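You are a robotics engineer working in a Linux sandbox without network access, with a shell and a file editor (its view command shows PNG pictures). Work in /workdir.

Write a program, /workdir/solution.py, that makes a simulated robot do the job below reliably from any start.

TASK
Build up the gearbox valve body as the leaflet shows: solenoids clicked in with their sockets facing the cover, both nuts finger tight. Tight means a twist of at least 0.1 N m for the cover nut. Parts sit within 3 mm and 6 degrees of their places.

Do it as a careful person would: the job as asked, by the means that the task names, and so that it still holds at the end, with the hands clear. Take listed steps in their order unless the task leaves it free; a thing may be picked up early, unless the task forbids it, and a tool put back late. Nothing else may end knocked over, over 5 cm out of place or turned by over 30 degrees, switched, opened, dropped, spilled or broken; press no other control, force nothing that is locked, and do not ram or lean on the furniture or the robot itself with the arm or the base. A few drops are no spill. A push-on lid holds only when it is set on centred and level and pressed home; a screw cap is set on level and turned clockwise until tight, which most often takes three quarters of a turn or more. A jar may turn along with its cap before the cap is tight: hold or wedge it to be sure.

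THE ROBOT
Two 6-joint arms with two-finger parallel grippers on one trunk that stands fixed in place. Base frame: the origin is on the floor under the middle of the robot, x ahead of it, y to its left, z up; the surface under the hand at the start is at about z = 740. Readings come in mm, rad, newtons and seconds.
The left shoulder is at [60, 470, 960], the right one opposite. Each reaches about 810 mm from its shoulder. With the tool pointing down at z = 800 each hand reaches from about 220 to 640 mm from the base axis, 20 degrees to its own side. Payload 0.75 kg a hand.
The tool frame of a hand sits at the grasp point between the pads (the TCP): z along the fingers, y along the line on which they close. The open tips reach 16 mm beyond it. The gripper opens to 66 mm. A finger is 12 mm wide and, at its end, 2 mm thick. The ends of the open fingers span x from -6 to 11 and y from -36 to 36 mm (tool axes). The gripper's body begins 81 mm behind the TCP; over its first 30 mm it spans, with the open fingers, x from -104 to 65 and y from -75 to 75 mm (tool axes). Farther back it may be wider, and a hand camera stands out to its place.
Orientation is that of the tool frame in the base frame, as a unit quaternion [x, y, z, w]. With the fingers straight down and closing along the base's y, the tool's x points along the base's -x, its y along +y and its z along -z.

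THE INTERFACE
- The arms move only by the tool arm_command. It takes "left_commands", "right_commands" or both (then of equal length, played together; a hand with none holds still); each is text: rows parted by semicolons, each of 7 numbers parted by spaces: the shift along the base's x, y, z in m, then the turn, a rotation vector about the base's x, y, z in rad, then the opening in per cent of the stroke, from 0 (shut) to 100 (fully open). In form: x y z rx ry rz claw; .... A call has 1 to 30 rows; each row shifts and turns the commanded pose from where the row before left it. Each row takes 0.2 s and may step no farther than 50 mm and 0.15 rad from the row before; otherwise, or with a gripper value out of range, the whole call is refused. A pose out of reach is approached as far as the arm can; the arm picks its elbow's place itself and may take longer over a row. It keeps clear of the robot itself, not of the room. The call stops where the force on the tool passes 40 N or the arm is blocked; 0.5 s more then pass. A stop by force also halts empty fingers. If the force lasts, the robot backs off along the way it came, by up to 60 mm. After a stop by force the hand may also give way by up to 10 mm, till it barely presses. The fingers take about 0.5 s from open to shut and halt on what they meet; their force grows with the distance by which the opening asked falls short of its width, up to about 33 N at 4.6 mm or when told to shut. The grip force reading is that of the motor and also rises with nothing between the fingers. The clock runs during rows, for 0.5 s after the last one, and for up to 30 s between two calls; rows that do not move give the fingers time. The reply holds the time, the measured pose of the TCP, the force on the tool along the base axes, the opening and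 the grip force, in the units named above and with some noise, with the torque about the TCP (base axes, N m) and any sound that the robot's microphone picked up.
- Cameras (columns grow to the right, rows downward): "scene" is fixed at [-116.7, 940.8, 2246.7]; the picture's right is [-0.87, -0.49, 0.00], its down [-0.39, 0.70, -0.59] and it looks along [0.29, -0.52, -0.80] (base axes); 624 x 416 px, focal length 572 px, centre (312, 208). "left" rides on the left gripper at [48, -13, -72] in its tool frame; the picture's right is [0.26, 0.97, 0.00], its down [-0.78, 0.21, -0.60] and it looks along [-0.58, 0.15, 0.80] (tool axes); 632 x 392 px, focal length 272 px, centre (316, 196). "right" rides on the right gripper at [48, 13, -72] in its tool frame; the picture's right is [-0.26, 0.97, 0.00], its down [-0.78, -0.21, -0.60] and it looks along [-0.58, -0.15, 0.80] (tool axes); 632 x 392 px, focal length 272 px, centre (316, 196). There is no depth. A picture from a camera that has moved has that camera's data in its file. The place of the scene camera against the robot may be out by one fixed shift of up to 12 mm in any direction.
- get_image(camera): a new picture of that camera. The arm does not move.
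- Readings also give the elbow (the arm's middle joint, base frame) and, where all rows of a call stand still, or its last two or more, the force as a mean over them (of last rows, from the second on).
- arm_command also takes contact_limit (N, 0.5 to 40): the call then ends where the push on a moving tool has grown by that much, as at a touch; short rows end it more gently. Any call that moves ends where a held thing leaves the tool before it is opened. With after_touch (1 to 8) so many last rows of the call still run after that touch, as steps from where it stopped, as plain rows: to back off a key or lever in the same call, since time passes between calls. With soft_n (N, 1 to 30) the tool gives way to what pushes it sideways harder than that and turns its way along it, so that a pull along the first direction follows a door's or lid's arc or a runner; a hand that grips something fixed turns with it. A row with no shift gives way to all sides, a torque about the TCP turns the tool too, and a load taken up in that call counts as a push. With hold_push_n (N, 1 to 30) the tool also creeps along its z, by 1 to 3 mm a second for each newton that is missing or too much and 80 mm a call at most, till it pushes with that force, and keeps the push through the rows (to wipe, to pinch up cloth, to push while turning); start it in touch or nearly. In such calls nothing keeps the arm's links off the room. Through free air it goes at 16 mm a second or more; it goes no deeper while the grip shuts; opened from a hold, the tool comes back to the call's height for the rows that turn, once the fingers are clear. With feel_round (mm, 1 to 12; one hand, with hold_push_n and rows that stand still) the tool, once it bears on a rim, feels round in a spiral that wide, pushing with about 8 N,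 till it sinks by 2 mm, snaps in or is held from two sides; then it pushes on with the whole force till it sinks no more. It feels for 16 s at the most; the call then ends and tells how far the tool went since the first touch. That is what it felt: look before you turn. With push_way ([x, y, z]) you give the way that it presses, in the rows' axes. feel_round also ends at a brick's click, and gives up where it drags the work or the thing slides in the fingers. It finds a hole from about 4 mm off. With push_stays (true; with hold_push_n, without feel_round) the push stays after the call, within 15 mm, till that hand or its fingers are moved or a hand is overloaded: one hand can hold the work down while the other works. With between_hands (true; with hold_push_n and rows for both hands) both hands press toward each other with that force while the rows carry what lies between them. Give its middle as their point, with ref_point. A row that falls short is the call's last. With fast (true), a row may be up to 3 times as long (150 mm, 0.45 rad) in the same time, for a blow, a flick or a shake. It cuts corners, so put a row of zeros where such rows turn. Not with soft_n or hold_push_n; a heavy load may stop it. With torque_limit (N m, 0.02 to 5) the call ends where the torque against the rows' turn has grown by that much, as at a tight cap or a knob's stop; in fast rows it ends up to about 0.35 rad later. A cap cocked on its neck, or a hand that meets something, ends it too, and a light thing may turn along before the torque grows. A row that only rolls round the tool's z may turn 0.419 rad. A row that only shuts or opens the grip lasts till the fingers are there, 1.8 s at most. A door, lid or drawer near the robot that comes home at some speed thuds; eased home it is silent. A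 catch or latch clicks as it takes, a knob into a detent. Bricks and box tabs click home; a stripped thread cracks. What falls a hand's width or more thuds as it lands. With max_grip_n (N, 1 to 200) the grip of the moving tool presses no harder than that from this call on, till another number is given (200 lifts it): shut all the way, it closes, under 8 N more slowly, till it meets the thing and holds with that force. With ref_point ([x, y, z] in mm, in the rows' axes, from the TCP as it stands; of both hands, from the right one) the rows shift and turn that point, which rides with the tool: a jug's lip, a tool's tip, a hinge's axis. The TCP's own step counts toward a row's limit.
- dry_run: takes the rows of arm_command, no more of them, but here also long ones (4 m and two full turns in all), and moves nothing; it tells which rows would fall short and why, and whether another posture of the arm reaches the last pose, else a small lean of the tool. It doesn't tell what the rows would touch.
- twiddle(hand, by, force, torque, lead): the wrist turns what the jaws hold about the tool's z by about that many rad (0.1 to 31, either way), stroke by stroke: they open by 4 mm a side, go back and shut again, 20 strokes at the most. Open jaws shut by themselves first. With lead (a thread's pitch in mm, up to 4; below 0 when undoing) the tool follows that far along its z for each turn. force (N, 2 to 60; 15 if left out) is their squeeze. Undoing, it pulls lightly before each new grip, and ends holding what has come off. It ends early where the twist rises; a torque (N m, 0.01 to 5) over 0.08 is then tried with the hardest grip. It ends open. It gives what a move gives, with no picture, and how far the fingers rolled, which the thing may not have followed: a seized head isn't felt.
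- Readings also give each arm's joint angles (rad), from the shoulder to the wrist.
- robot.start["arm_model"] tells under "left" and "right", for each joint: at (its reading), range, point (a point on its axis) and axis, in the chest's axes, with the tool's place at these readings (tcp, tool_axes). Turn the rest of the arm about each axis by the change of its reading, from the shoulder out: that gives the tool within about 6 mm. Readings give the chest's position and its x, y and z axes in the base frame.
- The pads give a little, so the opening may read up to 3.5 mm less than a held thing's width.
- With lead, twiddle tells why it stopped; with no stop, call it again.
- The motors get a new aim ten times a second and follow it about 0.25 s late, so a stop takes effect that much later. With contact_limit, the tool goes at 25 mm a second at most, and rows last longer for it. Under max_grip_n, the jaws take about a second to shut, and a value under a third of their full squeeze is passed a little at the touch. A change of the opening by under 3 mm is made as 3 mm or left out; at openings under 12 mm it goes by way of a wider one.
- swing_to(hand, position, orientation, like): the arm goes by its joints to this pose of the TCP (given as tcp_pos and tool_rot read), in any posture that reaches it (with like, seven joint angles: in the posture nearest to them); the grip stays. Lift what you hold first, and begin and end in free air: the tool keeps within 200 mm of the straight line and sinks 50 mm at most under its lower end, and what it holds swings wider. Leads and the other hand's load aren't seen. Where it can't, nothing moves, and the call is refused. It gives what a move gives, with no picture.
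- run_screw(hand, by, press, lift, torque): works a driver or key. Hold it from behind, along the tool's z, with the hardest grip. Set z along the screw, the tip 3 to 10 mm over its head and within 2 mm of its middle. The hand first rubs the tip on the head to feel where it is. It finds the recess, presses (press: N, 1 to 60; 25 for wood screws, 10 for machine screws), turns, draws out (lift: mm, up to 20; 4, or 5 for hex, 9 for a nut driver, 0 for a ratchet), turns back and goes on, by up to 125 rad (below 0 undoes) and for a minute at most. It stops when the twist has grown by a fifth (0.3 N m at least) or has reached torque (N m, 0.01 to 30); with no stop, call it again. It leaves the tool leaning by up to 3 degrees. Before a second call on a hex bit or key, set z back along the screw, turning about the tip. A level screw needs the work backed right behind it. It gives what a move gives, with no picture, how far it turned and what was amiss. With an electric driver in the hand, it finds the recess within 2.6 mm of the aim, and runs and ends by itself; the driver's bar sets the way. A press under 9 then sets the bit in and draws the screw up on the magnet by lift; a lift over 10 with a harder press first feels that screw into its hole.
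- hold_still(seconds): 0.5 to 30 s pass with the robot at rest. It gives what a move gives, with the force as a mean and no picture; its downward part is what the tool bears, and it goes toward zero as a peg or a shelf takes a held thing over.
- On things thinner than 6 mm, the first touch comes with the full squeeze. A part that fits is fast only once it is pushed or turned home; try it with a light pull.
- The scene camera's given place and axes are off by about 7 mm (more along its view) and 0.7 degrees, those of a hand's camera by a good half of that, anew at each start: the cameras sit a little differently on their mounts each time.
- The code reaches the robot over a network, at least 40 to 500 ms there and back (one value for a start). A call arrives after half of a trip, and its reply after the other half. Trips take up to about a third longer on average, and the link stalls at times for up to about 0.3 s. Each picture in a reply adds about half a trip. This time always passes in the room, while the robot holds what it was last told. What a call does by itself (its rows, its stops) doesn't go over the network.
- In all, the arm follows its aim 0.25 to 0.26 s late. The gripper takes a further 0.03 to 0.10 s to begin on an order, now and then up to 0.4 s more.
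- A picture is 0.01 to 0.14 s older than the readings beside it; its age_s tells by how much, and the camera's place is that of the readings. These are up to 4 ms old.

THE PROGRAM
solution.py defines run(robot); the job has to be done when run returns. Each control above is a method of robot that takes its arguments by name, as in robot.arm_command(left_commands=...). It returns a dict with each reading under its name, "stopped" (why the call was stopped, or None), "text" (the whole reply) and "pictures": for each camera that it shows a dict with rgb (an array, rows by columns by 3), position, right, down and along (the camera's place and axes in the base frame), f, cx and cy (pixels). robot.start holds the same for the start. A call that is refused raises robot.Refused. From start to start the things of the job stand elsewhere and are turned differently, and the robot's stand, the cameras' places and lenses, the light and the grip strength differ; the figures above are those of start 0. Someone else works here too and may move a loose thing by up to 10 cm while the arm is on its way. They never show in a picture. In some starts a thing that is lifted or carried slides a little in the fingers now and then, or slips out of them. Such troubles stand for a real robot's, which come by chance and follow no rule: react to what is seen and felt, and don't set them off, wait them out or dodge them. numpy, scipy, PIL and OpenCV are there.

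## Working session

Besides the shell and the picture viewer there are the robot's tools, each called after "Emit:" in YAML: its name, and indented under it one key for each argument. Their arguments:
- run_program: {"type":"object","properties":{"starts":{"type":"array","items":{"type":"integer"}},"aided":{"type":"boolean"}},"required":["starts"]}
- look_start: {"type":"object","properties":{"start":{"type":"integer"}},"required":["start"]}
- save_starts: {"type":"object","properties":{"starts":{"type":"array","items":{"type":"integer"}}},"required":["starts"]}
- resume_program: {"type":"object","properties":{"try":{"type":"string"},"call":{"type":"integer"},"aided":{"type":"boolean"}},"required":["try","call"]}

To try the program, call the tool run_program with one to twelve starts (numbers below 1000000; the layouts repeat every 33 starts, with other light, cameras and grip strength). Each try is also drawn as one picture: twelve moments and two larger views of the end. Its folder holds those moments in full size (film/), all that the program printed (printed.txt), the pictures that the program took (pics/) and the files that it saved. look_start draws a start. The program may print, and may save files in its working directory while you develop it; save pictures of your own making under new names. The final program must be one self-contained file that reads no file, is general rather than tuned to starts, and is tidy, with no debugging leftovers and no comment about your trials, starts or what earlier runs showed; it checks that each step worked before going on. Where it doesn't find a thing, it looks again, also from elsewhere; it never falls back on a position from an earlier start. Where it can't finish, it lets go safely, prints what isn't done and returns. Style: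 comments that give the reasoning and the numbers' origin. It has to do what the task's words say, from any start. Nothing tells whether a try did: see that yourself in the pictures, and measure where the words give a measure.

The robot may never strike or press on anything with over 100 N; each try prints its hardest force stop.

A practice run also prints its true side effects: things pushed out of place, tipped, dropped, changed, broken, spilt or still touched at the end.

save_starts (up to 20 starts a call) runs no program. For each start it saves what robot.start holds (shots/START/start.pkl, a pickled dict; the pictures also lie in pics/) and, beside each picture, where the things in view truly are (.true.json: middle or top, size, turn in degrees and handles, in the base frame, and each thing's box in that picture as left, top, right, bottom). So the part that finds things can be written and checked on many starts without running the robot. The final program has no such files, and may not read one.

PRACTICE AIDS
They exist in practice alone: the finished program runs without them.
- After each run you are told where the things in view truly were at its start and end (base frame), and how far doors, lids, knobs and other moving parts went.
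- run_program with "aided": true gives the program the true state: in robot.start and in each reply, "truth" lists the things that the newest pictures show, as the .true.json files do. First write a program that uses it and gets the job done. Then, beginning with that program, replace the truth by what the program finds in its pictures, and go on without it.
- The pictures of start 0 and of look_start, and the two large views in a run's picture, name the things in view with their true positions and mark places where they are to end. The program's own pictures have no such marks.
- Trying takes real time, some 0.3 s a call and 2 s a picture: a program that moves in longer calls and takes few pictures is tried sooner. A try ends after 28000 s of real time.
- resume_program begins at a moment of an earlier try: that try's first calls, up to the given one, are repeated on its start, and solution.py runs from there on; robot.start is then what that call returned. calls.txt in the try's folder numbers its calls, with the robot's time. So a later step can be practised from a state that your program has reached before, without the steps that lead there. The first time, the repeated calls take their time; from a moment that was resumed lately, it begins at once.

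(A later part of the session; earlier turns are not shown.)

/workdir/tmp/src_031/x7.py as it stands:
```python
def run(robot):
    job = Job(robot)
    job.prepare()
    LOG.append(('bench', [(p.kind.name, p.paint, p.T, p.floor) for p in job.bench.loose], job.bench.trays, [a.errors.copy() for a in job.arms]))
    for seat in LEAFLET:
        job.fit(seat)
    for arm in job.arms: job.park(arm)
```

```bash
cd /workdir; cat src/d_parts.py
```

```text
# ---------------------------------------------------------------- the parts
# Each part has its origin in the middle of its top and z up. Sizes are fitted to hand camera pictures.

# Hue range (degrees), least and most saturation, least and most brightness against the wood's, all with the body
# taken as neutral grey. The wood itself has a hue of 32 and a saturation of 0.42.
PAINTS = {"orange": (10, 28, 0.6, 1, 0.3, 9), "yellow": (44, 62, 0.62, 1, 0.6, 9), "green": (110, 150, 0.35, 1, 0.2, 9),
          "blue": (205, 235, 0.45, 1, 0.2, 9), "red": (-20, 13, 0.33, 1, 0.25, 9), "purple": (245, 295, 0.25, 1, 0.2, 9),
          "brass": (35, 54, 0.5, 1, 0.2, 9), "mesh": (34, 48, 0.42, 1, 0.15, 0.62), "grey": (0, 360, 0, 0.22, 0.6, 9),
          "white": (0, 360, 0, 0.22, 0.8, 9), "black": (0, 360, 0, 0.16, 0.22, 0.6), "dark": (0, 360, 0, 1, 0, 0.55)}
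# Sections of a finger: z, least and most x (tool axes), thickness. Read from side views by the other hand.
FINGER = np.array([[-74, -22, 22, 24], [-48, -26, 28, 27], [-33, -21, 20, 22], [-9, -9.5, 14.6, 13], [16.3, -0.4, 9.4, 2.5]])
TILTS = np.arange(0, 56, 5) * DEG  # of the hand; tipped farther, the camera would meet the bench
AROUND = np.arange(12) * 30 * DEG
ACROSS, ALONG = AROUND[::6], AROUND[3::6]  # azimuths at which the fingers close across and along the x axis


def painted(view, paint):
    if paint not in view.masks:
        hue, saturation, value = cv2.split(cv2.cvtColor(cv2.GaussianBlur(view.rgb, (0, 0), 0.6), cv2.COLOR_RGB2HSV))
        wood = (abs(hue - 32) < 5) & (abs(saturation - 0.42) < 0.08)
        value = value / (np.median(value[wood]) if wood.sum() > 3000 else np.percentile(value, 75))
        h0, h1, s0, s1, v0, v1 = PAINTS[paint]
        view.masks[paint] = (((hue - h0) % 360 <= h1 - h0) & (saturation >= s0) & (saturation <= s1)
                             & (value >= v0) & (value <= v1)).astype(np.float32)
    return view.masks[paint]


def post(x, y, radius, bottom, top, half=(0, 0)):
    """A solid: an upright cylinder, which half draws out to a block with round corners."""
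    return (x, y, *half, radius, bottom, top)


def distances(points, solids):
    """How far each point lies outside the nearest of the solids (below zero inside)."""
    solids, p = np.asarray(solids, float), points[..., None, :]
    d = abs(p[..., :2] - solids[:, :2]) - solids[:, 2:4]
    aside = np.linalg.norm(np.maximum(d, 0), axis=-1) + np.minimum(d.max(-1), 0) - solids[:, 4]
    above = np.maximum(p[..., 2] - solids[:, 6], solids[:, 5] - p[..., 2])
    return np.where((aside > 0) & (above > 0), np.hypot(aside, above), np.maximum(aside, above)).min(-1)


def finger_section(z):
    return [np.interp(z, FINGER[:, 0], FINGER[:, k]) for k in (1, 2, 3)]


def behind_fingers(view, places):
    """Which of the places the fingers hide."""
    p, eye = apply(inv(view.tool), places), apply(inv(view.tool), view.T[:3, 3])
    z = np.arange(-50.0, 16.4, 2.0)
    u = (z - eye[2]) / np.maximum(p[:, 2:] - eye[2], 1e-6)
    x, y = (eye[k] + u * (p[:, k:k + 1] - eye[k]) for k in (0, 1))
    low, high, thick = finger_section(z)
    inner = view.width / 2 + 0.1 * (16.3 - z)  # the fingers' edges are bevelled more and more away from the tips
    return ((u < 1) & (x > low - 1) & (x < high + 1) & (abs(y) > inner) & (abs(y) < view.width / 2 + thick + 0.5)).any(1)


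def ring(z, radius, count=None, y=0.0):
    return circle(0, y, z, radius, count or int(12 + 1.6 * radius))


def rim(eye, z, radius, face=0):
    """What shows of a ring on a cylinder: all of it on an end that faces the eye (1 top, -1 bottom), else the near side."""
    edges = ring(z, radius)
    return edges if face * (eye[2] - z) > 0 else edges[edges[:, :2] @ eye[:2] > radius * (1.5 * radius + 0.2 * np.hypot(*eye[:2]))]


def flanks(eye, path, radius):
    """The two silhouettes of a tube along a path of places and directions."""
    side = np.c_[radius * unit(np.cross(path[:, 3:], eye - path[:, :3])), np.zeros((len(path), 3))]
    return np.vstack([path + side, path - side])


def barrel(eye, radius, top, bottom):
    steep = abs(unit(eye)[2])
    return flanks(eye, line((0, 0, top), (0, 0, bottom), int(1 + (top - bottom) / 2.5 * np.sqrt(1 - steep ** 2))), radius)


def polygon(corners, z, count):
    return np.vstack([line((*a, z), (*b, z), count) for a, b in zip(corners, corners[1:])])


def spots(*points):
    return np.array(points, float)


class Kind:
    """What the parts of one sort share, and how they are found in pictures.

    outline(eye) lists their edges. marks are (points, paint, share): so many of the points show that paint (None:
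    the part's own), or with a share below zero do not show it. period is the turn that leaves a part looking the
    same (0 if it is round). stored is the height of its top at the start and floor that of what it stands in or on.
    The fingers come down with room to spare on each side, facing one of the azimuths, and take it where it is width
    wide, as far as depth below its top. It is pushed home with push newtons, if need be by fingertips span apart.
    """

    period, floor, azimuths, leans, shifts, pad, room, side = 0.0, TABLE, [0.0], [0.0], [0.0], 4.3, 6.0, "right"
    push, span, fallen, inner, stands = 15.0, 4.0, (), np.eye(4), True

    def __init__(self):
        self.upright = self
        self.name, self.solids = type(self).__name__.lower(), np.array(self.solids, float)
        self.height, self.grips = -self.solids[:, 5].min(), np.array(list(itertools.product(self.azimuths, TILTS, self.leans, self.shifts)))
        self.size = (abs(self.solids[:, :2]) + self.solids[:, 2:4] + self.solids[:, 4:5]).max()
        self.radius = self.solids[:, 4].max()
        self.points = np.vstack([circle(x + i * dx, y + j * dy, z, radius, 24)[:, :3] for x, y, dx, dy, radius, *ends in self.solids
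                                 for i, j, z in itertools.product((-1, 1), (-1, 1), ends)])

    def turns(self):
        """The turns that make no difference to the part; a nut turns to suit the pads."""
        return np.arange(0, 2 * np.pi - 0.01, self.period if self.period >= np.pi else 15 * DEG)

    def hold(self, azimuth, tilt, lean, shift):
        """The part's pose in the tool frame.

        Its axis crosses the pads 5 mm behind the tips, so at any tilt it leaves them near their lowest corner.
        """
        T = pointing(azimuth, tilt, lean) @ at(-self.pad, 0, -15 if lean else -11.4)
        tips = apply(T, list(itertools.product((-0.4, 9.4), (-self.width / 2 - self.room, self.width / 2 + self.room), [16.3])))[:, 2]
        depth = min(self.depth + 30 * abs(lean), self.height - 2)
        return inv(at(shift * np.cos(azimuth), shift * np.sin(azimuth), -depth - tips.min()) @ T)

    def edges(self, view, T, floor):
        """The edge points that neither the part itself, the floor round it nor the fingers hide."""
        eye = apply(inv(T), view.T[:3, 3])
        edges = np.vstack(self.outline(eye))
        rays = edges[:, None, :3] + unit(eye - edges[:, :3])[:, None] * np.arange(3, 40, 4.0)[:, None]
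        places = apply(T, edges[:, :3])
        return edges[(distances(rays, self.solids).min(1) > -1.5) & (places[:, 2] > floor) & ~behind_fingers(view, places)]

    def likeness(self, view, paint, R, places, count=None):
        """How well the paints match (0 to 1) for a part that is turned by R, at each of the places."""
        score = np.ones(len(places))
        for points, own, share in self.marks[:count]:
            live = np.flatnonzero(score > 0.3)
            for some in np.array_split(live, len(live) // 30000 + 1) if len(live) else []:
                uv = view.project(places[some, None] + points[:, :3] @ R.T)
                shown = np.nan_to_num(sample(painted(view, own or paint), uv)).mean(1)
                score[some] *= np.minimum(1, shown / share if share > 0 else (shown - 1) / share)
        return score

    def contrast(self, view, T, floor, R, places, blur):
        """How clearly the outline shows (0 to 1) at each of many poses near T, given by their turns and places."""
        edges = self.edges(view, T, floor)
        if len(edges) < 6:
            return np.zeros(len(places))
        normal = blur * edge_normals(view, T, edges)[2]
        uv = view.project(places[:, None] + edges[:, :3] @ np.swapaxes(R, -1, -2))
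        step = np.nan_to_num(np.linalg.norm(sample(view.rgb, uv + normal) - sample(view.rgb, uv - normal), axis=2))
        return (step / (step + 30)).mean(1)

    def track(self, view, guess, cov, floor=-np.inf):
        """Fits the part near a guess. Random trials come first, as rings that lie close together trap a plain fit."""
        root, rng, best = np.linalg.cholesky(cov), np.random.default_rng(0), np.zeros(6)
        for scale, blur in ((1.0, 2.0), (0.35, 1.2)):
            trials = np.vstack([best, best + scale * rng.normal(size=(400, 6))])
            d = trials @ root.T
            R = Rotation.from_rotvec(d[:, 3:]).as_matrix() @ guess[:3, :3]
            score = self.contrast(view, nudge(guess, d[0]), floor, R, guess[:3, 3] + d[:, :3], blur)
            best = trials[(score - 0.002 * (trials ** 2).sum(1)).argmax()]
        return Fit(view, view.rgb, lambda T: self.edges(view, T, floor), lambda slope, level: slope > 6, guess, cov, (3, 2, 2),
                   nudge(guess, root @ best))

    def sureness(self, view, paint, fit):
        """The quality of a fit from close by, where the fingers may hide some of the paint."""
        points, own, share = self.marks[0]
        places = apply(fit.T, points[:, :3])
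        places = places[~behind_fingers(view, places) & view.shows(view.project(places))]
        shown = sample(painted(view, own or paint), view.project(places)[None]).mean() if len(places) else share
        return fit.share * min(1, shown / share + 0.4)

    def find(self, view, paint, top, floor, clearance=None):
        """Fits of the parts that have their tops at this height; with clearance, only where something lies under them."""
        places = np.stack(np.meshgrid(*(np.arange(-300, 300, 2.0) + c for c in view.T[:2, 3] + [130, 0]), [top]), -1).reshape(-1, 3)
        places = places[view.shows(view.project(places)) & (np.linalg.norm(places - view.T[:3, 3], axis=1) < 420)]
        # The first mark looks the same at any turn, so it can weed out places before turns are tried.
        places = places[self.likeness(view, paint, np.eye(3), places, 1) > 0.5]
        if clearance:
            places = places[clearance(places + [0, 0, floor - top - 1]) < 0]
        turns = [rz(a) for a in (np.arange(0, self.period, min(0.25, 5 / self.size)) if self.period else [0.0])]
        scores = np.array([self.likeness(view, paint, R[:3, :3], places) for R in turns])
        fits = []
        while scores.size and scores.max() > 0.55 and len(fits) < 10:
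            peak = places[scores.max(0).argmax()]
            near, options = np.linalg.norm(places - peak, axis=1) < self.size + 12, []
            for R, score in zip(turns, scores):
                live = np.flatnonzero(near & (score > 0.4))
                if len(live):
                    value = self.contrast(view, at(*peak) @ R, floor, R[:3, :3], places[live], 1.5) * np.sqrt(score[live])
                    options.append((value.max(), at(*places[live[value.argmax()]]) @ R))
            guess = max(options, key=lambda option: option[0])[1]
            fit = self.track(view, guess, spread(2, 2, 1.2, 0.005, 0.005, 3 / self.size if self.period else 0.01), floor)
            # A finger would pass for a dark mark.
            hidden = any(behind_fingers(view, apply(fit.T, points[:, :3])).any() for points, own, _ in self.marks if own == "dark")
            fit.quality = 0 if hidden else fit.share * self.likeness(view, paint, fit.T[:3, :3], fit.T[None, :3, 3])[0]
            fits.append(fit)
            scores[:, near & (np.linalg.norm(places - guess[:3, 3], axis=1) < self.size + 12) | (places == peak).all(1)] = 0
        return fits


class Solenoid(Kind):
    """The socket points along -x."""

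    period, stored, floor = 2 * np.pi, TABLE + 74, TABLE + 30
    width, depth, azimuths = 28, 18, np.arange(-20, 21, 5) * DEG  # turned farther, a pad meets the socket
    side, push, span, stands = "left", 28.0, 8.0, False
    solids = [post(0, 0, 14, -44, 0), post(0, 0, 8, -66, 0), post(-14, 0, 1, -18, 0, (7.6, 6.6))]
    marks = [(ring(0, 10, 12), None, 0.95), (spots((-19, 5, 0), (-19, -5, 0), (-15, 0, 0)), None, 0.95),
             (np.vstack([ring(0, 17, 12)[[0, 1, 2, 3, 9, 10, 11], :3], spots((-19, 12, 0), (-19, -12, 0), (-26, 0, 0))]), None, -0.75)]

    def outline(self, eye):
        """The cap with its socket, the brass can under it, and the stem with two black seals."""
        top = ring(0, 12.6, 44)
        edges = [top[top[:, 0] > -9.5], polygon([(-13, 7.7), (-23, 7.7), (-23, -7.7), (-13, -7.7)], 0.5, 5), barrel(eye, 13.7, -2, -42),
                 rim(eye, -26.7, 13.7), rim(eye, -42.4, 13.5), barrel(eye, 7.8, -46, -64), rim(eye, -65.6, 7.5)]
        edges += [rim(eye, z, 8) for z in (-50.7, -58.6, -60.5)]
        if eye[0] < -35:  # the black face of the socket shows
            edges += [line((-23.2, -5, z), (-23.2, 5, z), 5) for z in (-3, -14)] + [line((-23.2, y, -4), (-23.2, y, -13), 4) for y in (-5.9, 5.9)]
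        return edges


class Screen(Kind):
    stored, floor, width, depth = TABLE + 46, TABLE + 18, 14, 14
    solids = [post(0, 0, 7, -40, 0)]
    marks = [(ring(0, 4, 8), None, 0.95), (ring(-19, 5, 16), "mesh", 0.25), (ring(-19, 14, 16), "mesh", -0.85)]

    def outline(self, eye):
        return [rim(eye, -1.1, 6.85, 1), barrel(eye, 6.95, -1, -38), rim(eye, -13.4, 6.9), rim(eye, -34.3, 6.9), rim(eye, -38.8, 6.85, -1)]


class Pipe(Kind):
    """A bow with its feet 44 mm apart along y."""

    period, stored, floor, width, depth, azimuths = np.pi, TABLE + 59, TABLE + 18, 10, 11.5, [np.pi / 2]
    push, span, stands = 12.0, 14.0, False
    solids = [post(0, 0, 5, -10, 0, (0, 22)), post(0, -22, 5, -53, 0), post(0, 22, 5, -53, 0)]
    marks = [(ring(-5, 2, 6), None, 0.3),
             (spots(*itertools.product((-2, 2), range(-14, 15, 4), [-5]), *itertools.product((-2, 2), (-22, 22), (-13, -20, -27))), None, 0.7),
             (spots(*itertools.product((-9, 9), (-10, 0, 10), [-5]), (0, 33, -5), (0, -33, -5)), None, -0.8)]

    def outline(self, eye):
        a = (np.arange(5) + 0.5) * np.pi / 10
        bend = np.stack([0 * a, 10.5 + 11.5 * np.cos(a), -16.5 + 11.5 * np.sin(a), 0 * a, -np.sin(a), np.cos(a)], 1)
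        half = np.vstack([line((0, 22, -52), (0, 22, -16.5), 12), bend, line((0, 10.5, -5), (0, 0, -5), 4)])
        feet = [ring(-53, 5, 16, y) for y in (-22, 22)]
        return ([flanks(eye, np.vstack([half, half * [1, -1, 1, 1, -1, 1]]), 4.9)]
                + [foot[np.cross(foot[:, 3:], [0, 0, 1]) @ unit(eye - foot[0, :3]) > 0.2] for foot in feet])


class Piston(Kind):
    stored, width, depth, shifts = TABLE + 24, 30, 13, [0.0, -6.0, -12.0]
    span = 23.5  # on its rim
    solids = [post(0, 0, 15, -24, 0)]
    marks = [(ring(0, 13, 16), None, 0.95), (ring(0, 18, 16), None, -0.9)]

    def outline(self, eye):
        return ([rim(eye, 0, 15, 1), ring(0, 11.1), barrel(eye, 15, -1, -23), rim(eye, -17.2, 15), rim(eye, -20.3, 15)]
                + [rim(eye, -23.8, 14.9, -1)] * int(eye[2] < 20))


class Spring(Kind):
    stored, floor, width, depth = TABLE + 38, TABLE + 18, 18, 15
    push, span = 3.0, 13.0
    solids = [post(0, 0, 9, -32, 0)]
    marks = [(ring(0, 7.5, 12), None, 0.85), (ring(0, 12, 12), None, -0.7), (ring(-10, 7.5, 12), None, 0.5)]

    def outline(self, eye):
        return [rim(eye, -0.3, 8.5, 1), ring(-0.3, 6.7), barrel(eye, 8.8, -1, -31), rim(eye, -31.5, 8.7, -1)]


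class Cover(Kind):
    """It lies along y."""

    period, stored, width, depth, azimuths = np.pi, TABLE + 28, 44, 20, [np.pi / 2]
    # Far out, only a hand that leans across it and takes it near one end gets there.
    leans, shifts, room = np.arange(-24, 25, 6) * DEG, [0.0, -30.0, -60.0], 9.0
    side, span = "left", 12.0
    solids = [post(0, 0, 4, -28, 0, (18, 86))]
    marks = [(ring(0, 10, 6), None, 0.9), (spots(*itertools.product((-17, 17), range(-84, 85, 24), [0])), None, 0.95),
             (spots(*itertools.product((-27, 27), (-70, 0, 70), [0]), (0, 95, 0), (0, -95, 0)), None, -0.8),
             (spots((0, 78, 0), (0, -78, 0)), None, -0.6)]

    def outline(self, eye):
        return ([line((x, -82, 0), (x, 82, 0), 36) for x in (-22, 22)] + [line((-15, y, 0), (15, y, 0), 10) for y in (-90, 90)]
                + [ring(0, 3.9, 20, y) for y in (-78, 78)] + [ring(1.3, 15.2, 20, y) for y in (-40, 0, 40)])


class Nut(Kind):
    """Two of its flats face along y."""

    period, stored, width, depth = np.pi / 3, TABLE + 13, 13, 9.5
    pad = 0.0  # it has to sit on the wrist's axis to be screwed on
    solids = [post(0, 0, 7.5, -13, 0), post(0, 0, 8.5, -13, -11)]
    marks = [(ring(0, 5.6, 12), None, 0.7), (ring(0, 1.8, 6), "dark", 0.7), (ring(0, 13, 12), None, -0.7)]

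    def outline(self, eye):
        corners = [(7.5 * np.cos(a), 7.5 * np.sin(a)) for a in np.arange(7) * np.pi / 3]
        slope = unit(eye)[2]
        if slope > 0.3:
            return [ring(0, 4.2, 24), polygon(corners, 0, 3), rim(eye, -12.8, 8.45)]
        side = [flanks(eye, line((0, 0, -0.5), (0, 0, -10), 8), 7.1), rim(eye, 0, 7.1), rim(eye, -10.5, 8), rim(eye, -13, 8.45, -int(slope < -0.3))]
        return side[3 * int(slope < -0.8):] + [ring(-13, 4.2, 24)] * int(slope < -0.3)


class Fallen(Kind):
    """A part that stands on its head or lies along x. inner is its own frame in this one.

    grasps are (x, y, azimuths, width, firm); only from a firm one can it be set upright, the others just move it.
    """

    def __init__(self, kind, marks, attitude, grasps=None):
        points = apply(attitude, kind.points)
        middle, (length, breadth, height) = (points.max(0) + points.min(0)) / 2, np.ptp(points, axis=0).round(2)
        if attitude[2, 2] < -0.5:
            self.solids, self.grasps = [post(0, 0, kind.radius, -height, 0)], [(0, 0, AROUND, breadth, True)]
        else:
            self.solids, self.period = [post(0, 0, 1, -height, 0, (length / 2 - 1, breadth / 2 - 1))], 2 * np.pi
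            # Taken askew, it swings as the pads close.
            self.grasps = grasps or [(0, 0, ACROSS, breadth, True), (0, 0, ALONG, length, True), (0, 0, AROUND, np.hypot(length, breadth), False)]
        self.inner, self.marks, self.depth = at(z=-height / 2) @ at(*-middle) @ attitude, marks, height / 2 + 8
        super().__init__()
        self.upright, self.name = kind, kind.name
        kind.fallen += (self,)

    def edges(self, view, T, floor):
        edges = self.upright.edges(view, T @ self.inner, floor)
        return np.c_[apply(self.inner, edges[:, :3]), edges[:, 3:] @ self.inner[:3, :3].T]


def back(radius, places, y=0.0):
    """Points along the upper side of a cylinder that lies along x."""
    return spots(*((x, y + radius * np.sin(a), radius * (np.cos(a) - 1)) for x in places for a in (-0.4, 0, 0.4)))


SOLENOID, SCREEN, PIPE, PISTON, SPRING, COVER, NUT = Solenoid(), Screen(), Pipe(), Piston(), Spring(), Cover(), Nut()
Fallen(PISTON, [(np.vstack([ring(0, 12, 12), ring(0, 6, 6)]), None, 0.95), PISTON.marks[1]], rx(np.pi))
Fallen(PISTON, [(ring(0, 2.5, 6), None, 0.6), (back(15, [-6.7]), "dark", 0.5), (back(15, (-2, 2, 6, 10)), None, 0.7)], ry(np.pi / 2))
Fallen(NUT, [(ring(0, 6.4, 12), None, 0.8), *NUT.marks[1:]], rx(np.pi))
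Fallen(NUT, [(ring(-2, 2.5, 6), None, 0.8), (back(7, (-5, -1, 3)), None, 0.8), (ring(-8, 14, 12), None, -0.7)], ry(97 * DEG))
Fallen(SPRING, [(ring(-2, 3, 6), None, 0.5), (back(8, range(-14, 15, 4)), None, 0.7), (ring(-9, 22, 12), None, -0.7)], ry(np.pi / 2))
Fallen(SCREEN, [(ring(-1, 2.5, 6), "brass", 0.5), (back(7, (10, 14, 18)), None, 0.7), (back(7, (-10, -5, 0, 4)), "brass", 0.5)], ry(np.pi / 2))
Fallen(PIPE, [(ring(-4, 23.5, 24), None, 0.4), (np.vstack([back(5, (-22, -12, -2, 8), y) for y in (-22, 22)]), None, 0.6),
              (spots(*itertools.product((-24, -10, 4), (-8, 8), [-6])), None, -0.8)], ry(np.pi / 2),
       [(5, 0, ACROSS, 54, True), (-10, -22, ACROSS, 10, False), (-10, 22, ACROSS, 10, False), (21.5, 0, ALONG, 10, False)])
# A solenoid rolls until its socket rests on the bench, 17 degrees below the level. It is taken by cap and socket, or by its stem.
for way in (-1, 1):
    Fallen(SOLENOID, [(ring(-2, 2.5, 6), "brass", 0.5), (back(14, (11, 17, 23, 29), 4.9 * way), None, 0.9),
                      (spots(*itertools.product((19, 24, 29), [-14 * way], [-12])), None, 0.9),
                      (spots(*itertools.product((19, 24, 29), [26 * way], [-14]), *itertools.product((-8, -14), (-5, 0, 5), [-4])), None, -0.7)],
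           ry(np.pi / 2) @ rz(107 * DEG * way), [(24, 0, ACROSS, 37.8, True), (-24, 4.9 * way, ACROSS, 16, False)])
```

```bash
cd /workdir; cat src/f_job.py | head -300
```

```text
# ---------------------------------------------------------------- the job

ROLL = 150 * DEG  # the wrist rolls this far to either side, clockwise from above towards the plus


def slack(T, hand, point, shift, turn):
    """The covariance of a part at T that may shift and turn by so much along the hand's axes, about a point."""
    A = np.kron(np.eye(2), hand[:3, :3])
    A[:3, 3:] = np.cross(hand[:3, :3].T, T[:3, 3] - apply(hand, point)).T
    return A @ spread(*shift, *turn) @ A.T


class Job:
    def __init__(self, robot):
        self.robot, self.bench = robot, Bench()
        self.arms = [Arm(robot, "left"), Arm(robot, "right")]
        self.arms[0].partner, self.arms[1].partner = self.arms[::-1]

    # -- getting about

    def park(self, arm):
        if not arm.parked:
            self.travel(arm, arm.rest)
            arm.parked = True

    def travel(self, arm, T):
        """Straight up until the hand and its load are over everything, across, and straight down to T."""
        if not arm.partner.parked and T is not arm.rest:
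            self.park(arm.partner)
        arm.parked, arm.trim, arm.shift = False, np.clip(arm.trim, -0.005, 0.005), np.zeros(3)
        points = np.vstack([HAND_POINTS, finger_points(arm.width)])
        if arm.part:
            points = np.vstack([points, apply(arm.hold, arm.part.kind.points)])

        def lacking(A):
            return max(0.0, CLEAR - apply(A, points)[:, 2].min())

        for pace in (10 if arm.part and arm.part.kind is COVER else 22, 5):
            arm.sync()
            start = arm.tool()
            ends = [at(z=lacking(A)) @ A for A in (start, T)]
            sag = at(z=max(lacking(arm.tool(q)) for q in arm.arc(*ends, 30)))
            up, over = (sag @ A for A in ends)
            went = arm.follow(arm.line(start, up, pace) + arm.arc(up, over, pace + 10) + arm.line(over, T, 18))
            if "blocked" not in (arm.reply["stopped"] or ""):  # a loaded shoulder that falls behind counts as blocked
                break
        self.guard(arm, went)

    def guard(self, arm, went):
        """Checks a move that should have met nothing."""
        if not went:
            arm.move(at(z=30) @ arm.tool(), 8)
            raise Trouble("the hand was stopped on its way")

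    # -- looking round

    def calibrate(self, arm):
        """Looks at the body with each wrist joint at several angles, which tells how far the readings are off."""
        s = -arm.side
        arm.swing(arm.facing((0, 30 * s, 0), pointing(arm.outward((0, 0))), 300, 130))
        arm.parked, views = False, []
        for y, roll, tilt, lean, distance in ((30, 0, 0, 0, 300), (40, 60, 0, 0, 210), (50, 0, 0, 22, 200), (60, 0, -20, 0, 220),
                                              (40, -60, 0, 0, 210), (50, 0, 0, -22, 200), (0, 0, 25, 0, 190), (70, 20, 0, 0, 160)):
            if views:
                azimuth = arm.outward((0, y * s))
                attitude = pointing(azimuth, tilt * DEG, lean * DEG) @ rz(roll * DEG * s)
                poses = [arm.facing((-back * np.cos(azimuth), y * s - back * np.sin(azimuth), 0), attitude, distance) for back in range(0, 200, 20)]
                arm.follow(arm.arc(arm.tool(), next(filter(arm.reaches, poses), poses[-1]), 40))
            views.append(arm.look())
            fit = fit_body(views[-1], np.eye(4), spread(20, 20, 20, 0.1, 0.1, 0.1), (16, 12, 8, 5, 3, 2))
            if fit.share < 0.6 or not arm.sights:
                fit = search_body(views[-1])
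            if fit.hits > 100:
                arm.learn(views[-1], fit)
            if len(views) >= 5 and arm.sights and not arm.fingers:
                arm.learn_fingers(views)
        note(arm.name, len(arm.sights), arm.errors * ([1e3] * 6 + [1] * 3 + [1e3] * 3 + [1] * 3 + [1e3]))
        if len(arm.sights) < 4:
            raise Trouble("the valve body was not seen")
        arm.learn_tint(views)

    def view(self, arm, point, tilt):
        """A picture with the point in the part of it that the open fingers leave free, or None if out of reach."""
        arm.opening = STROKE
        for more in range(0, 41, 5):
            T = arm.facing(point, pointing(0, tilt + more * DEG) @ rz(-15 * DEG * arm.side), 290, 75)
            if arm.reaches(T):
                with contextlib.suppress(Trouble):
                    self.travel(arm, T)
                return arm.look()
        return None

    @staticmethod
    def sweep(arm):
        """Rows of places that cover an arm's side of the bench, each with the hand's tilt for looking at them."""
        middle = 300 if arm.name == "left" else -235
        return [(arm, [apply(arm.base(), (x, middle + y, 755)) for x in range(285, 740, 90)], tilt * DEG)
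                for y, tilt in ((0, 18), (110, 10), (-110, 10), (0, 30), (220, 18), (-220, 18))]

    def search(self, stock, rows, strays):
        """Looks along the rows until the stock (counts by kind and paint) is found, and returns the new parts.

        Strays need not be in their holders; they may stand or lie anywhere on the bench.
        """
        bench, known, seen = self.bench, list(self.bench.loose), []
        for arm, places, tilt in rows:
            for view in filter(None, (self.view(arm, place, tilt) for place in places)):
                for kind, paint in stock:
                    for shape, top, floor, clearance in bench.rests(kind, strays):
                        for fit in shape.find(view, paint, top, floor, clearance):
                            self.record(seen, Part(shape, paint, fit.T, floor), fit.quality, view)
            bench.loose, missing = list(known), stock.copy()
            for part in sorted(seen, key=lambda part: -part.score):
                key = part.kind.upright, part.paint
                free = bench.clearance(apply(part.T, [(0, 0, -min(10, part.kind.height / 2))]))[0] > 3
                if part.score > 0.3 + 0.25 * strays and missing[key] and free:
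                    missing[key] -= 1
                    part.stray = strays
                    bench.loose.append(part)
            note('search', arm.name, [(p.kind.name[:3], p.paint[:3], (p.kind.upright, *p.kind.upright.fallen).index(p.kind), round(float(p.score), 2), *(map(round, (*p.T[:2, 3], p.floor, heading(p.T) / DEG)) if strays else ()), p in bench.loose) for p in sorted(seen, key=lambda p: -p.score)[:5 if strays else 20] if p.score > .2], sum(missing.values()))
            if not +missing:
                break
        return bench.loose[len(known):]

    def record(self, seen, new, quality, view):
        """Adds a sighting. Lookalikes, as on the leaflet, are at another height and so shift from view to view."""
        if quality < 0.42:
            return
        part = next(filter(new.matches, seen), new)
        if part is new:
            seen.append(new)
        if part.view is not view:
            part.score += (quality - 0.3) / 3 ** sum(map(new.matches, self.bench.doubted))
        merit = quality ** 3 / np.linalg.norm(view.T[:3, 3] - new.T[:3, 3])
        if merit > part.merit:
            part.merit, part.T = merit, new.T
        part.view = view

    def seek(self, arm, part):
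        """Looks for a part anew: round its last place first, then all over the bench."""
        self.bench.loose.remove(part)
        x, y = part.T[:2, 3]
        near = [(arm, [(x + dx, y + dy, TABLE + 15) for dx in (-120, -50, 20, 90)], tilt * DEG) for dy, tilt in ((0, 10), (90, 20), (-90, 20))]
        self.search(collections.Counter([(part.kind.upright, part.paint)]), near + self.sweep(arm) + self.sweep(arm.partner), True)

    def check_body(self, arm, view):
        """Refines the calibration for the arm's present posture, if enough of the body shows."""
        fit = fit_body(view, np.eye(4), spread(1.5, 1.5, 1.5, 0.006, 0.006, 0.006), (5, 3, 2), lambda places: self.bench.hides(view, places))
        if fit.share < 0.5:  # a hard twist or a new posture may have put the readings some millimetres off
            wide = fit_body(view, np.eye(4), spread(4, 4, 3, 0.015, 0.015, 0.015), (12, 8, 5, 3, 2), lambda places: self.bench.hides(view, places))
            fit = wide if wide.share > 0.85 and wide.hits > 90 else fit
        note('    body', fit.hits, fit.share, gap(np.eye(4), fit.T) * [1, 1, 1, 57, 57, 57])
        if fit.hits > 50 and fit.share > 0.6:
            arm.learn(view, fit)

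    # -- handling

    def approach(self, carry):
        """Takes a close look at the part from over its place. Returns False where it proves to be the other way up."""
        arm, part, kind = carry.arm, carry.part, carry.part.kind
        arm.opening = carry.width + 2 * kind.room
        self.travel(arm, at(z=kind.depth + 22) @ part.T @ carry.first @ inv(carry.hold))
        view = arm.look()
        # From afar, a part on its head looks much like an upright one.
        shapes = [kind] + [shape for shape in (kind.upright, *kind.upright.fallen) if part.stray and shape is not kind and shape.height == kind.height]
        best = (0.42, None, None)
        for doubt, shape in itertools.product((3, 6, 10), shapes):
            fit = shape.track(view, part.T, spread(doubt, doubt, 1.5, 0.004, 0.004, 0.2 if kind is NUT or part.stray else 0.05), part.floor)
            sure = shape.sureness(view, part.paint, fit) * (fit.hits >= 20) - 0.08 * (shape is not kind) - 0.01 * (doubt - 3)
            note('  pick', view.id, fit.hits, fit.share, sure, gap(part.T, fit.T) * [1, 1, 1, 57, 57, 57])
            if sure > best[0]:
                best = sure, shape, fit.T
            if best[0] > 0.7 and shape is shapes[-1]:
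                break
        if not best[1]:
            self.bench.doubted.append(copy.copy(part))
            raise Trouble("it is no longer where it was")
        part.kind, part.T = best[1], at(*best[2][:3, 3]) @ rz(heading(best[2] if kind.period else part.T))
        return part.kind is kind

    def pick(self, carry):
        arm, part, kind = carry.arm, carry.part, carry.part.kind
        T, tips = part.T @ carry.first @ inv(carry.hold), (kind.pad, 0, 12)
        self.guard(arm, arm.move(at(z=kind.depth + 4) @ T, 10))
        arm.settle(at(z=kind.depth + 4) @ T, tips, 1.5, 3.0)
        self.guard(arm, arm.move(T, 6))
        for _ in range(3):
            arm.settle(T, tips, 1.0, 1.0)
            note('    at', gap(T, arm.tool()) * [1, 1, 1, 57, 57, 57])
            width = arm.grip(0, 15 if carry.dragged else 200)  # a hard grip would tip the cover to the leaning pads
            note('    width', width, gap(T, arm.tool()) * [1, 1, 1, 57, 57, 57])
            # The pads give by up to 3.5 mm; a leaning grip is wider. The hand may creep up as they close.
            if 0.95 * min(carry.width, kind.upright.width, kind.upright.height) - 4 < width < carry.width * 1.12 and gap(T, arm.tool())[2] < 2:
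                break
            arm.grip(carry.width + 2 * kind.room)
        else:
            arm.move(at(z=40) @ arm.tool(), 10)
            raise Trouble(f"the fingers closed at {width:.0f} mm")
        # The pads centre the part and square it up, except for a solenoid's turn about its own axis.
        off, axis = gap(carry.hold, inv(arm.tool()) @ part.T @ carry.first), carry.hold[:3, 2]
        turn = [0, off[4], 0] + axis * (axis @ off[3:]) * (kind is SOLENOID)
        arm.part, arm.hold, arm.gripped = part, nudge(carry.hold, np.r_[off[0], 0, off[2], turn]), width
        if part.floor > TABLE and abs(part.T[2, 3] - kind.upright.stored) < 4:
            self.bench.holes.append(Seat(kind, None, part.T, part.floor))
        if carry.dragged:
            return
        lift = part.floor + kind.height - part.T[2, 3] + 5
        if part.floor > TABLE and not arm.slide(arm.tool(), 0, lift, part.T[:3, 3], 25):
            self.let_go(arm, part.T, part.floor)
            raise Trouble("it sticks")
        self.guard(arm, arm.move(at(z=10) @ arm.tool(), 6))

    def check_hold(self, arm, view):
        """Looks whether the part has slid in the fingers."""
        kind, T, pads = arm.part.kind, view.tool @ arm.hold, (arm.part.kind.pad, 0, 11)
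        rolls = 0.03 * (kind is PIPE)  # its bar can roll between the pads
        still = kind.track(view, T, slack(T, view.tool, pads, (0.6, 0.4, 0.6), (0.004 + rolls / 2, 0.012, 0.015)))
        slid = kind.track(view, T, slack(T, view.tool, pads, (3, 0.4, 4), (0.004 + 3 * rolls, 0.08, 0.03)))
        note('    hold', view.id, still.hits, still.share, gap(arm.hold, inv(view.tool) @ still.T) * [1, 1, 1, 57, 57, 57], slid.hits, slid.share, gap(arm.hold, inv(view.tool) @ slid.T) * [1, 1, 1, 57, 57, 57])
        LOG.append(('hold', view.id, kind.name, T, still.T, slid.T))
        if slid.share > max(0.6, still.share + 0.12):
            arm.hold = inv(view.tool) @ slid.T
        elif still.share > 0.55:
            arm.hold = inv(view.tool) @ still.T

    def let_go(self, arm, T, floor):
        part, arm.part = arm.part, None
        part.T, part.floor = T, floor
        arm.relax()
        arm.grip(min(STROKE, arm.width + 8))
        self.guard(arm, arm.move(at(z=part.kind.depth + 20) @ arm.tool(), 8))

    def set_down(self, carry):
        """Stands the part on the bench."""
        arm, seat = carry.arm, carry.seat
        self.travel(arm, at(z=10) @ seat.T @ carry.last @ inv(arm.hold))
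        self.check_hold(arm, arm.look())
        T = seat.T @ carry.last @ inv(arm.hold)
        arm.settle(at(z=8) @ T, tolerance=2.0, height=3.0)
        arm.follow(arm.line(at(z=8) @ T, at(z=-3) @ T, 3))
        note('    set down', gap(T, arm.tool()) * [1, 1, 1, 57, 57, 57])
        self.let_go(arm, seat.T @ carry.last, seat.floor)

    def drag(self, carry):
        arm, end = carry.arm, carry.seat.T @ carry.last @ inv(carry.arm.hold)
        went = arm.follow(arm.line(arm.tool(), end, 8))
        note('    dragged', gap(end, arm.tool()) * [1, 1, 1, 57, 57, 57], arm.width, force(arm))
        self.guard(arm, went)
        T = arm.tool() @ arm.hold @ inv(carry.last)
        arm.part, carry.part.T = None, at(*T[:2, 3], carry.seat.T[2, 3]) @ rz(heading(T))
        arm.grip(COVER.width + 2 * COVER.room)
        self.guard(arm, arm.move(at(z=45) @ arm.tool(), 8))

    def tries(self, carry):
        """Holds the part's foot over the mouth of its seat, again and again, and yields the hand's pose for touching it.

        If the foot does not go in where it is seen to belong, it is tried on rings round that place.
        """
        arm, seat, kind = carry.arm, carry.seat, carry.part.kind.upright
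        mouth = np.r_[seat.T[:2, 3], seat.mouth]

        def touching(radius=0.0, angle=0.0):
            T = at(radius * np.cos(angle), radius * np.sin(angle), seat.mouth + kind.height - seat.T[2, 3]) @ seat.T @ carry.last @ inv(arm.hold)
            return arm.tipped(T, mouth) if kind is NUT else T

        self.travel(arm, at(z=7) @ touching())
        for radius, count in ((0, 2), (1.2, 3), (0, 1), (2.2, 6), (3.5, 6)):
            for angle in np.arange(count) * 2 * np.pi / count + radius:
                view = arm.look()
                self.check_body(arm, view)
                self.check_hold(arm, view)
                over, foot = at(z=4) @ touching(radius, angle), arm.foot()
                # A nut that is 3 degrees askew would swing the wrist round a circle 20 mm across.
                if arm.joints(over)[1] > LONGEST_REACH + 6 or kind is NUT and arm.hold[2, 2] > -np.cos(3 * DEG):
                    raise Trouble("it has shifted too far in the fingers")
                self.guard(arm, arm.move(over, 6))
                arm.settle(over, foot, 0.7, 2.0)
                note('    over', radius, np.r_[apply(arm.tool(), foot) - apply(over, foot), 57 * gap(over, arm.tool())[3:]], arm.joints(over)[1])
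                yield at(z=-4) @ over
                self.guard(arm, arm.move(at(z=7) @ touching(), 5))
        raise Trouble("it does not go in")

    def insert(self, carry, home):
        """Slides the part in and, if it is to stay, pushes it home."""
        arm, seat, kind = carry.arm, carry.seat, carry.part.kind.upright
        for touch in self.tries(carry):
            arm.follow(arm.line(at(z=4) @ touch, at(z=-8) @ touch, 4))
            note('    inside', gap(touch, arm.tool()) * [1, 1, 1, 57, 57, 57], force(arm))
            if -5 < gap(touch, arm.tool())[2] < -1.5:  # the arm may just be lagging
                arm.press(at(z=-7) @ touch, seat.T[:3, 3], 5)
            # A part that stands on the rim may also have given way in the fingers.
            self.check_hold(arm, arm.look())
            foot = apply(arm.tool(), arm.foot())
            note('    foot', foot - np.r_[seat.T[:2, 3], seat.mouth], gap(touch, arm.tool())[2])
            if foot[2] < seat.mouth - 4:
                break
        T = seat.T @ carry.last @ inv(arm.hold)
        # The tips stay off the rim, and well off a piston's, since they could wedge between its cup and the spring.
```

```bash
cd /workdir; cat src/f_job.py | tail -n +301; cat src/x7.py src/z_dev.py
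```

```text
        T = at(z=max(0, seat.floor + (3.5 if kind is SPRING else 1) - apply(T, finger_points(arm.width))[:, 2].min())) @ T
        arm.slide(T, gap(T, arm.tool())[2], 0, seat.T[:3, 3], min(15, kind.push))
        note('    down', gap(T, arm.tool()) * [1, 1, 1, 57, 57, 57], force(arm))
        self.push(arm, T, seat, kind.push if home else 4)
        self.let_go(arm, seat.T @ carry.last, seat.floor)
        carry.part.kind, carry.part.T = kind, seat.T

    @staticmethod
    def push(arm, T, seat, most):
        """Presses down in steps of about 6 N, up to most or until the part snaps in."""
        arm.way = np.sign(arm.joints(at(z=-10) @ T)[0] - arm.joints(T)[0] + 1e-4 * arm.way)
        for step in np.linspace(0, most, int(most / 7) + 2)[1:]:
            if arm.snapped or not arm.press(T, seat.T[:3, 3], step):
                break
            note('    press', step, gap(T, arm.tool()) * [1, 1, 1, 57, 57, 57], force(arm), arm.width)

    def inspect(self, arm, place, dropped=False):
        """The pose of the part that should be at a place (a seat or a part), or None. A dropped one may be well off."""
        view, kind, T = arm.look(), place.kind, place.T
        turn = 0.3 if kind is NUT else 0.06
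        self.check_body(arm, view)
        doubts = [(0, spread(0.6, 0.6, 4, 0.02, 0.02, turn))]
        if dropped:
            doubts += [(high, spread(aside, aside, 8, 0.05, 0.05, 4 * turn)) for high, aside in ((8, 0.8), (place.floor + kind.height - T[2, 3], 4))]
        fits = [kind.track(view, at(z=high) @ T, cov, place.floor) for high, cov in doubts]
        sure = [kind.sureness(view, place.paint, fit) for fit in fits]
        fit = fits[np.argmax(sure)]
        note('    misfit', view.id, fit.hits, fit.share, np.array(sure), gap(T, fit.T) * [1, 1, 1, 57, 57, 57], np.sqrt(fit.cov[2, 2]))
        return at(*fit.T[:3, 3]) @ rz(heading(fit.T if kind.period else T)) if max(sure) > 0.4 + 0.1 * dropped else None

    def tamp(self, arm, part, seat, high, push):
        """Pushes the part down with the fingertips. Returns how much too high they find it then."""
        kind, options = part.kind, []
        for tilt in TILTS:
            tips = (4.5 + min(4.9, tilt / DEG), 0, 16.3)
            options += [(tilt, seat.T @ pointing(azimuth, tilt) @ inv(at(*tips)))
                        for azimuth in (np.arange(-30, 31, 10) * DEG if kind is PIPE else np.arange(-90, 91, 15) * DEG)]
        cost = self.bench.strain(arm, [T for _, T in options], kind.span, part) + [(tilt / (20 * DEG)) ** 2 for tilt, _ in options]
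        T = options[cost.argmin()][1]
        note('  tamp', high, push, cost.min(), options[cost.argmin()][0] / DEG)
        arm.opening = kind.span
        self.travel(arm, at(z=high + 6) @ T)
        arm.settle(at(z=high + 5) @ T, (4.5, 0, 16), 1.0, 2.5)
        arm.follow(arm.line(at(z=high + 5) @ T, T, 3))
        self.push(arm, T, seat, push)
        felt = gap(T, arm.tool())[2]
        arm.relax()
        self.guard(arm, arm.move(at(z=15) @ arm.tool(), 8))
        arm.opening = kind.width + 2 * kind.room
        self.guard(arm, arm.move(at(z=15) @ arm.tool(), 8))
        return felt

    def finish(self, carry):
        """Checks that the part is home, and pushes it down until it is. For a solenoid only the click tells."""
        arm, part, seat, kind = carry.arm, carry.part, carry.seat, carry.part.kind
        felt = np.inf
        for tries_left in (2, 1, 0):
            if kind is SOLENOID and arm.snapped:
                return
            T = self.inspect(arm, seat)
            if T is None:
                raise Trouble("it is not to be seen in its place")
            high = gap(seat.T, T)[2]
            if kind is not SOLENOID and (high < 1.2 or abs(felt) < 1.8):
                return
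            if tries_left:
                felt = self.tamp(arm, part, seat, max(high, 0), {SOLENOID: 33, SPRING: 4}.get(kind, 25))
        raise Trouble("it does not go home")

    def start_nut(self, carry):
        """Turns the nut onto its stud until a light pull no longer lifts it."""
        arm, seat = carry.arm, carry.seat
        say = lambda t, T: note('    ' + t, gap(T, arm.tool())[:3], arm.q[5], force(arm), arm.reply[arm.name + '_moment'], arm.width)
        for touch in self.tries(carry):
            middle = arm.q[5]
            arm.follow(arm.line(at(z=4) @ touch, at(z=-4) @ touch, 4))
            say('on', touch)
            if gap(touch, arm.tool())[2] > 1.8:  # it stands on the stud's end
                continue
            # About the nut's own axis, which may lie a little beside that of the wrist.
            turned = [touch @ arm.hold @ rz(-a) @ inv(arm.hold) for a in np.linspace(0, ROLL - arm.side * middle, 20)]
            arm.follow([arm.joints(at(z=-4) @ T)[0] for T in turned])
            say('forth', turned[-1])
            arm.follow(arm.line(turned[-1], at(z=12) @ turned[-1], 4))
            say('pull', turned[-1])
            if gap(turned[-1], arm.tool())[2] < 9 and arm.reply[arm.name + "_wrist_force"][2] < -8:
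                break
            arm.roll(middle)
        arm.relax()
        arm.part, carry.part.T, carry.part.floor = None, at(*seat.T[:2, 3], seat.mouth + NUT.height - 0.5), seat.floor

    def tighten(self, carry):
        """Runs the nut down, five flats and so 1.04 mm of its M8 thread at a stroke."""
        arm, part, seat = carry.arm, carry.part, carry.seat
        say = lambda t, T: note('    ' + t, gap(T, arm.tool())[:3], arm.q[5], force(arm), arm.reply[arm.name + '_moment'], arm.width)
        tight = False
        for _ in range(16):
            T = arm.tipped(at(*seat.T[:2, 3], part.T[2, 3]) @ carry.last @ inv(carry.hold), seat.T[:3, 3])
            here, T = (T @ rz(roll - arm.side * arm.joints(T)[0][5]) for roll in (arm.side * arm.q[5], -ROLL))
            arm.grip(28)
            arm.move(at(z=7) @ here, 7)
            arm.sync()
            arm.roll(-ROLL * arm.side)
            arm.follow(arm.line(at(z=7) @ T, T, 4))
            say('open', T)
            arm.settle(T, (0, 0, 11), 1.3, 1.8)
            arm.grip(0)
            say('shut', T)
            if gap(T, arm.tool())[2] > 3.5:  # the pads would ride off its top
                continue
            tight = self.twist(arm)
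            if tight:
                break
            part.T = at(*seat.T[:2, 3], max(part.T[2, 3] - 1.04, seat.T[2, 3] + 0.5))
        arm.grip(28)
        arm.move(at(z=35) @ arm.tool(), 8)
        arm.roll(0.0)
        T = self.inspect(arm, seat)
        if not tight or T is None or gap(seat.T, T)[2] > 2.5:
            raise Trouble("it has not come down tight")

    @staticmethod
    def twist(arm):
        """Turns the nut through one stroke. Returns whether it has come tight on the way."""
        free = arm.width
        while arm.side * arm.q[5] < ROLL - 0.1:
            if arm.roll(ROLL * arm.side, 0.18, torque_limit=0.15) or "torque" not in (arm.reply["stopped"] or ""):
                break
            # A stop takes the twist off again, so it is put back and measured; the wrist's friction makes up
            # 0.04 N m of the reading at most. Towards 0.3 N m the nut's corners prise the pads apart by a millimetre.
            arm.roll(arm.q[5] + 0.22 * arm.side, 0.06)
            note('    tight?', arm.q[5], arm.reply[arm.name + '_moment'], arm.width, free)
            if arm.reply[arm.name + "_moment"][2] + 0.1 * np.clip(arm.width - free, 0, 0.6) > 0.19:
                return True
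        return False

    # -- the steps of the job

    def place(self, carry, home):
        """Lets go of the part at the carry's seat; home tells whether it is to stay there."""
        if carry.dragged:
            self.drag(carry)
        elif carry.seat.flat:
            self.set_down(carry)
        elif carry.part.kind is NUT:
            self.start_nut(carry)
        else:
            self.insert(carry, home)

    def recover(self, carry):
        """After a mishap, puts back what is still in the hand, or else finds out where the part has got to."""
        arm, part, seat = carry.arm, carry.part, carry.seat
        self.bench.shunned.append(part.T @ carry.first @ inv(carry.hold))
        if arm.part:
            self.bench.shunned.append(seat.T @ carry.last @ inv(carry.hold))
            with contextlib.suppress(Trouble):
                return self.place(carry._replace(seat=Seat(part.kind, part.paint, part.T, part.floor), last=carry.first), False)
            self.let_down(arm)
        for place, turn in ((seat, carry.last), (part, carry.first)):
            if place.floor > TABLE:  # it may have stayed in a hole at either end, and may stand out of it
                arm.opening = min(STROKE, carry.width + 24)
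                with contextlib.suppress(Trouble):
                    self.travel(arm, at(z=part.kind.depth + 40) @ place.T @ turn @ inv(carry.hold))
                T = self.inspect(arm, place, True)
                if T is not None:
                    part.kind, part.T, part.floor = place.kind, T, place.floor
                    return None
        return self.seek(arm, part)

    def let_down(self, arm):
        """Lowers what the hand holds until it touches something, and lets go."""
        if arm.part:
            lowest = apply(arm.tool() @ arm.hold, arm.part.kind.points)[:, 2].min()
            arm.move(at(z=TABLE - lowest) @ arm.tool(), 5, contact_limit=12)
            arm.part = None
            arm.grip(min(STROKE, arm.width + 12))

    def choose(self, seat):
        """The next carry for the seat. A part that is on its way comes first and a fallen one last."""
        bench, sort = self.bench, (seat.kind, seat.paint)
        for _ in range(3):
            parts = [part for part in bench.loose if (part.kind.upright, part.paint) == sort]
            standing = [part for part in parts if part.kind is seat.kind]
            for some in filter(None, ([part for part in standing if part.stops], standing)):
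                carry = plan(bench, self.arms, some, seat)
                if carry.cost < 80:
                    return carry
            carry = cheapest(carry for part in parts if part not in standing for carry in turnovers(bench, self.arms, part, seat))
            if carry and carry.cost < 80:
                return carry
            # What is out of reach may have been a false sighting.
            bench.doubted += parts
            bench.loose = [part for part in bench.loose if part not in parts]
            arm = next(arm for arm in self.arms if arm.name == seat.kind.side)
            self.search(collections.Counter({sort: max(1, len(parts))}), self.sweep(arm) + self.sweep(arm.partner), True)
        raise Trouble("none was found within reach")

    def fit(self, seat):
        """Takes a part of the right sort to the seat, by way of stopovers where needed, and makes it fast there."""
        resume = False
        for _ in range(16):
            if not resume:
                carry = self.choose(seat)
            arm, part = carry.arm, carry.part
            note(seat.kind.name, seat.paint, arm.name, 'stop' if carry.seat is not seat else '', carry.seat.T[:2, 3], carry.grip, carry.cost, heading(carry.first) / DEG, heading(carry.last) / DEG, 'call', self.robot.n, 'resume' * bool(resume), 'turnover' * (part.kind is not seat.kind))
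            try:
                if not resume:
                    if not self.approach(carry):
                        continue
                    self.pick(carry)
                    arm.snapped, standing = False, part.kind is seat.kind
                    self.place(carry, carry.seat is seat)
                    part.stops += standing
                if carry.seat is seat:
                    (self.tighten if seat.kind is NUT else self.finish)(carry)
                    self.bench.loose.remove(part)
                    self.bench.fitted.append(part)
                    return
                if part.kind is not seat.kind:
                    self.seek(arm, part)
            except (Trouble, self.robot.Refused) as trouble:
                note('ASTRAY', trouble)
                self.recover(carry)
                # A part that is in its seat is finished from there; if that fails too, it is taken out again.
                resume = part in self.bench.loose and seat.holds(part) and (seat.kind is NUT or not resume)
        raise Trouble("too many tries have failed")

    def prepare(self):
        for arm in self.arms[::-1]:
            arm.swing(arm.rest)
            arm.parked = True
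        for arm in self.arms:
            arm.errors[12:] = self.arms[0].errors[12:]
            self.calibrate(arm)
            stock = collections.Counter((seat.kind, seat.paint) for seat in LEAFLET if seat.kind.side == arm.name)
            held = [part for part in self.search(stock, self.sweep(arm), False) if part.floor > TABLE]
            if held:
                self.bench.add_holder(held)
            self.park(arm)

    def leave(self):
        """Puts down what is still held, takes the hands off the work and brings them back to where they began."""
        arms = sorted(self.arms, key=lambda arm: arm.parked)
        for step, arm in itertools.product((self.let_down, self.park, Arm.go_home), arms):
            with contextlib.suppress(Trouble, self.robot.Refused):
                step(arm)


def run(robot):
    job, done = Job(robot), 0
    try:
        job.prepare()
        LOG.append(('bench', [(p.kind.name, p.paint, p.T, p.floor) for p in job.bench.loose], job.bench.holders, [a.errors.copy() for a in job.arms]))
        for seat in LEAFLET:
            job.fit(seat)
            done += 1
        print("The valve body is built up.")
    except (Trouble, robot.Refused) as trouble:
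        # Going on would break the leaflet's order, and the cover would shut a missing part out.
        note(_tb.format_exc())
        print(f"Stopped: {trouble}. Not fitted:", ", ".join(f"{seat.paint} {seat.kind.name}" for seat in LEAFLET[done:]))
    finally:
        job.leave()


# ---- development harness
import pickle as _pickle, traceback as _tb, time as _time
np.set_printoptions(suppress=True, linewidth=220, precision=2)
LOG = []
_TXT = []
def note(*a):
    _TXT.append(' '.join(str(np.round(x, 2)) if isinstance(x, (float, np.ndarray, np.floating)) else str(x) for x in a))
def force(a): return np.array(a.reply[a.name + '_wrist_force'])
class _Rec:
    def __init__(s, robot): s._r = robot; s.start = robot.start; s.Refused = robot.Refused; s.n = 0; s.t = 0
    def __getattr__(s, k):
        f = getattr(s._r, k)
        def call(**kw):
            r = f(**kw); s.n += 1; s.t = r.get('t', s.t)
            x = [l for l in r['text'].split('\n') if not l.startswith(('t:', 'left_', 'right_', 'chest', 'left joints', 'right joints', 'taken', 'stops so far', 'truth'))]
            if x or r.get('stopped'): note('  #%d t=%.1f' % (s.n, s.t), k, r.get('stopped'), x)
            LOG.append(('call', s.n, k, kw, {a: b for a, b in r.items() if a not in ('pictures',)}))
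            return r
        return call
_look = Arm.look
def _look2(self):
    v = _look(self); v.id = self.robot.n
    LOG.append(('view', v.id, self.name, cv2.imencode('.png', np.clip(v.rgb + .5, 0, 255).astype(np.uint8))[1], v.T.copy(), v.f, self.tool(), self.width, self.q.copy(), self.errors.copy()))
    return v
Arm.look = _look2
_run = run
def run(robot):
    t0 = _time.process_time()
    try: _run(_Rec(robot))
    except BaseException: note(_tb.format_exc()); print(_tb.format_exc()[-90:])
    finally:
        note('cpu', _time.process_time() - t0)
        _pickle.dump(LOG, open('log.pkl', 'wb')); open('notes.txt', 'w').write('\n'.join(_TXT) + '\n')
```

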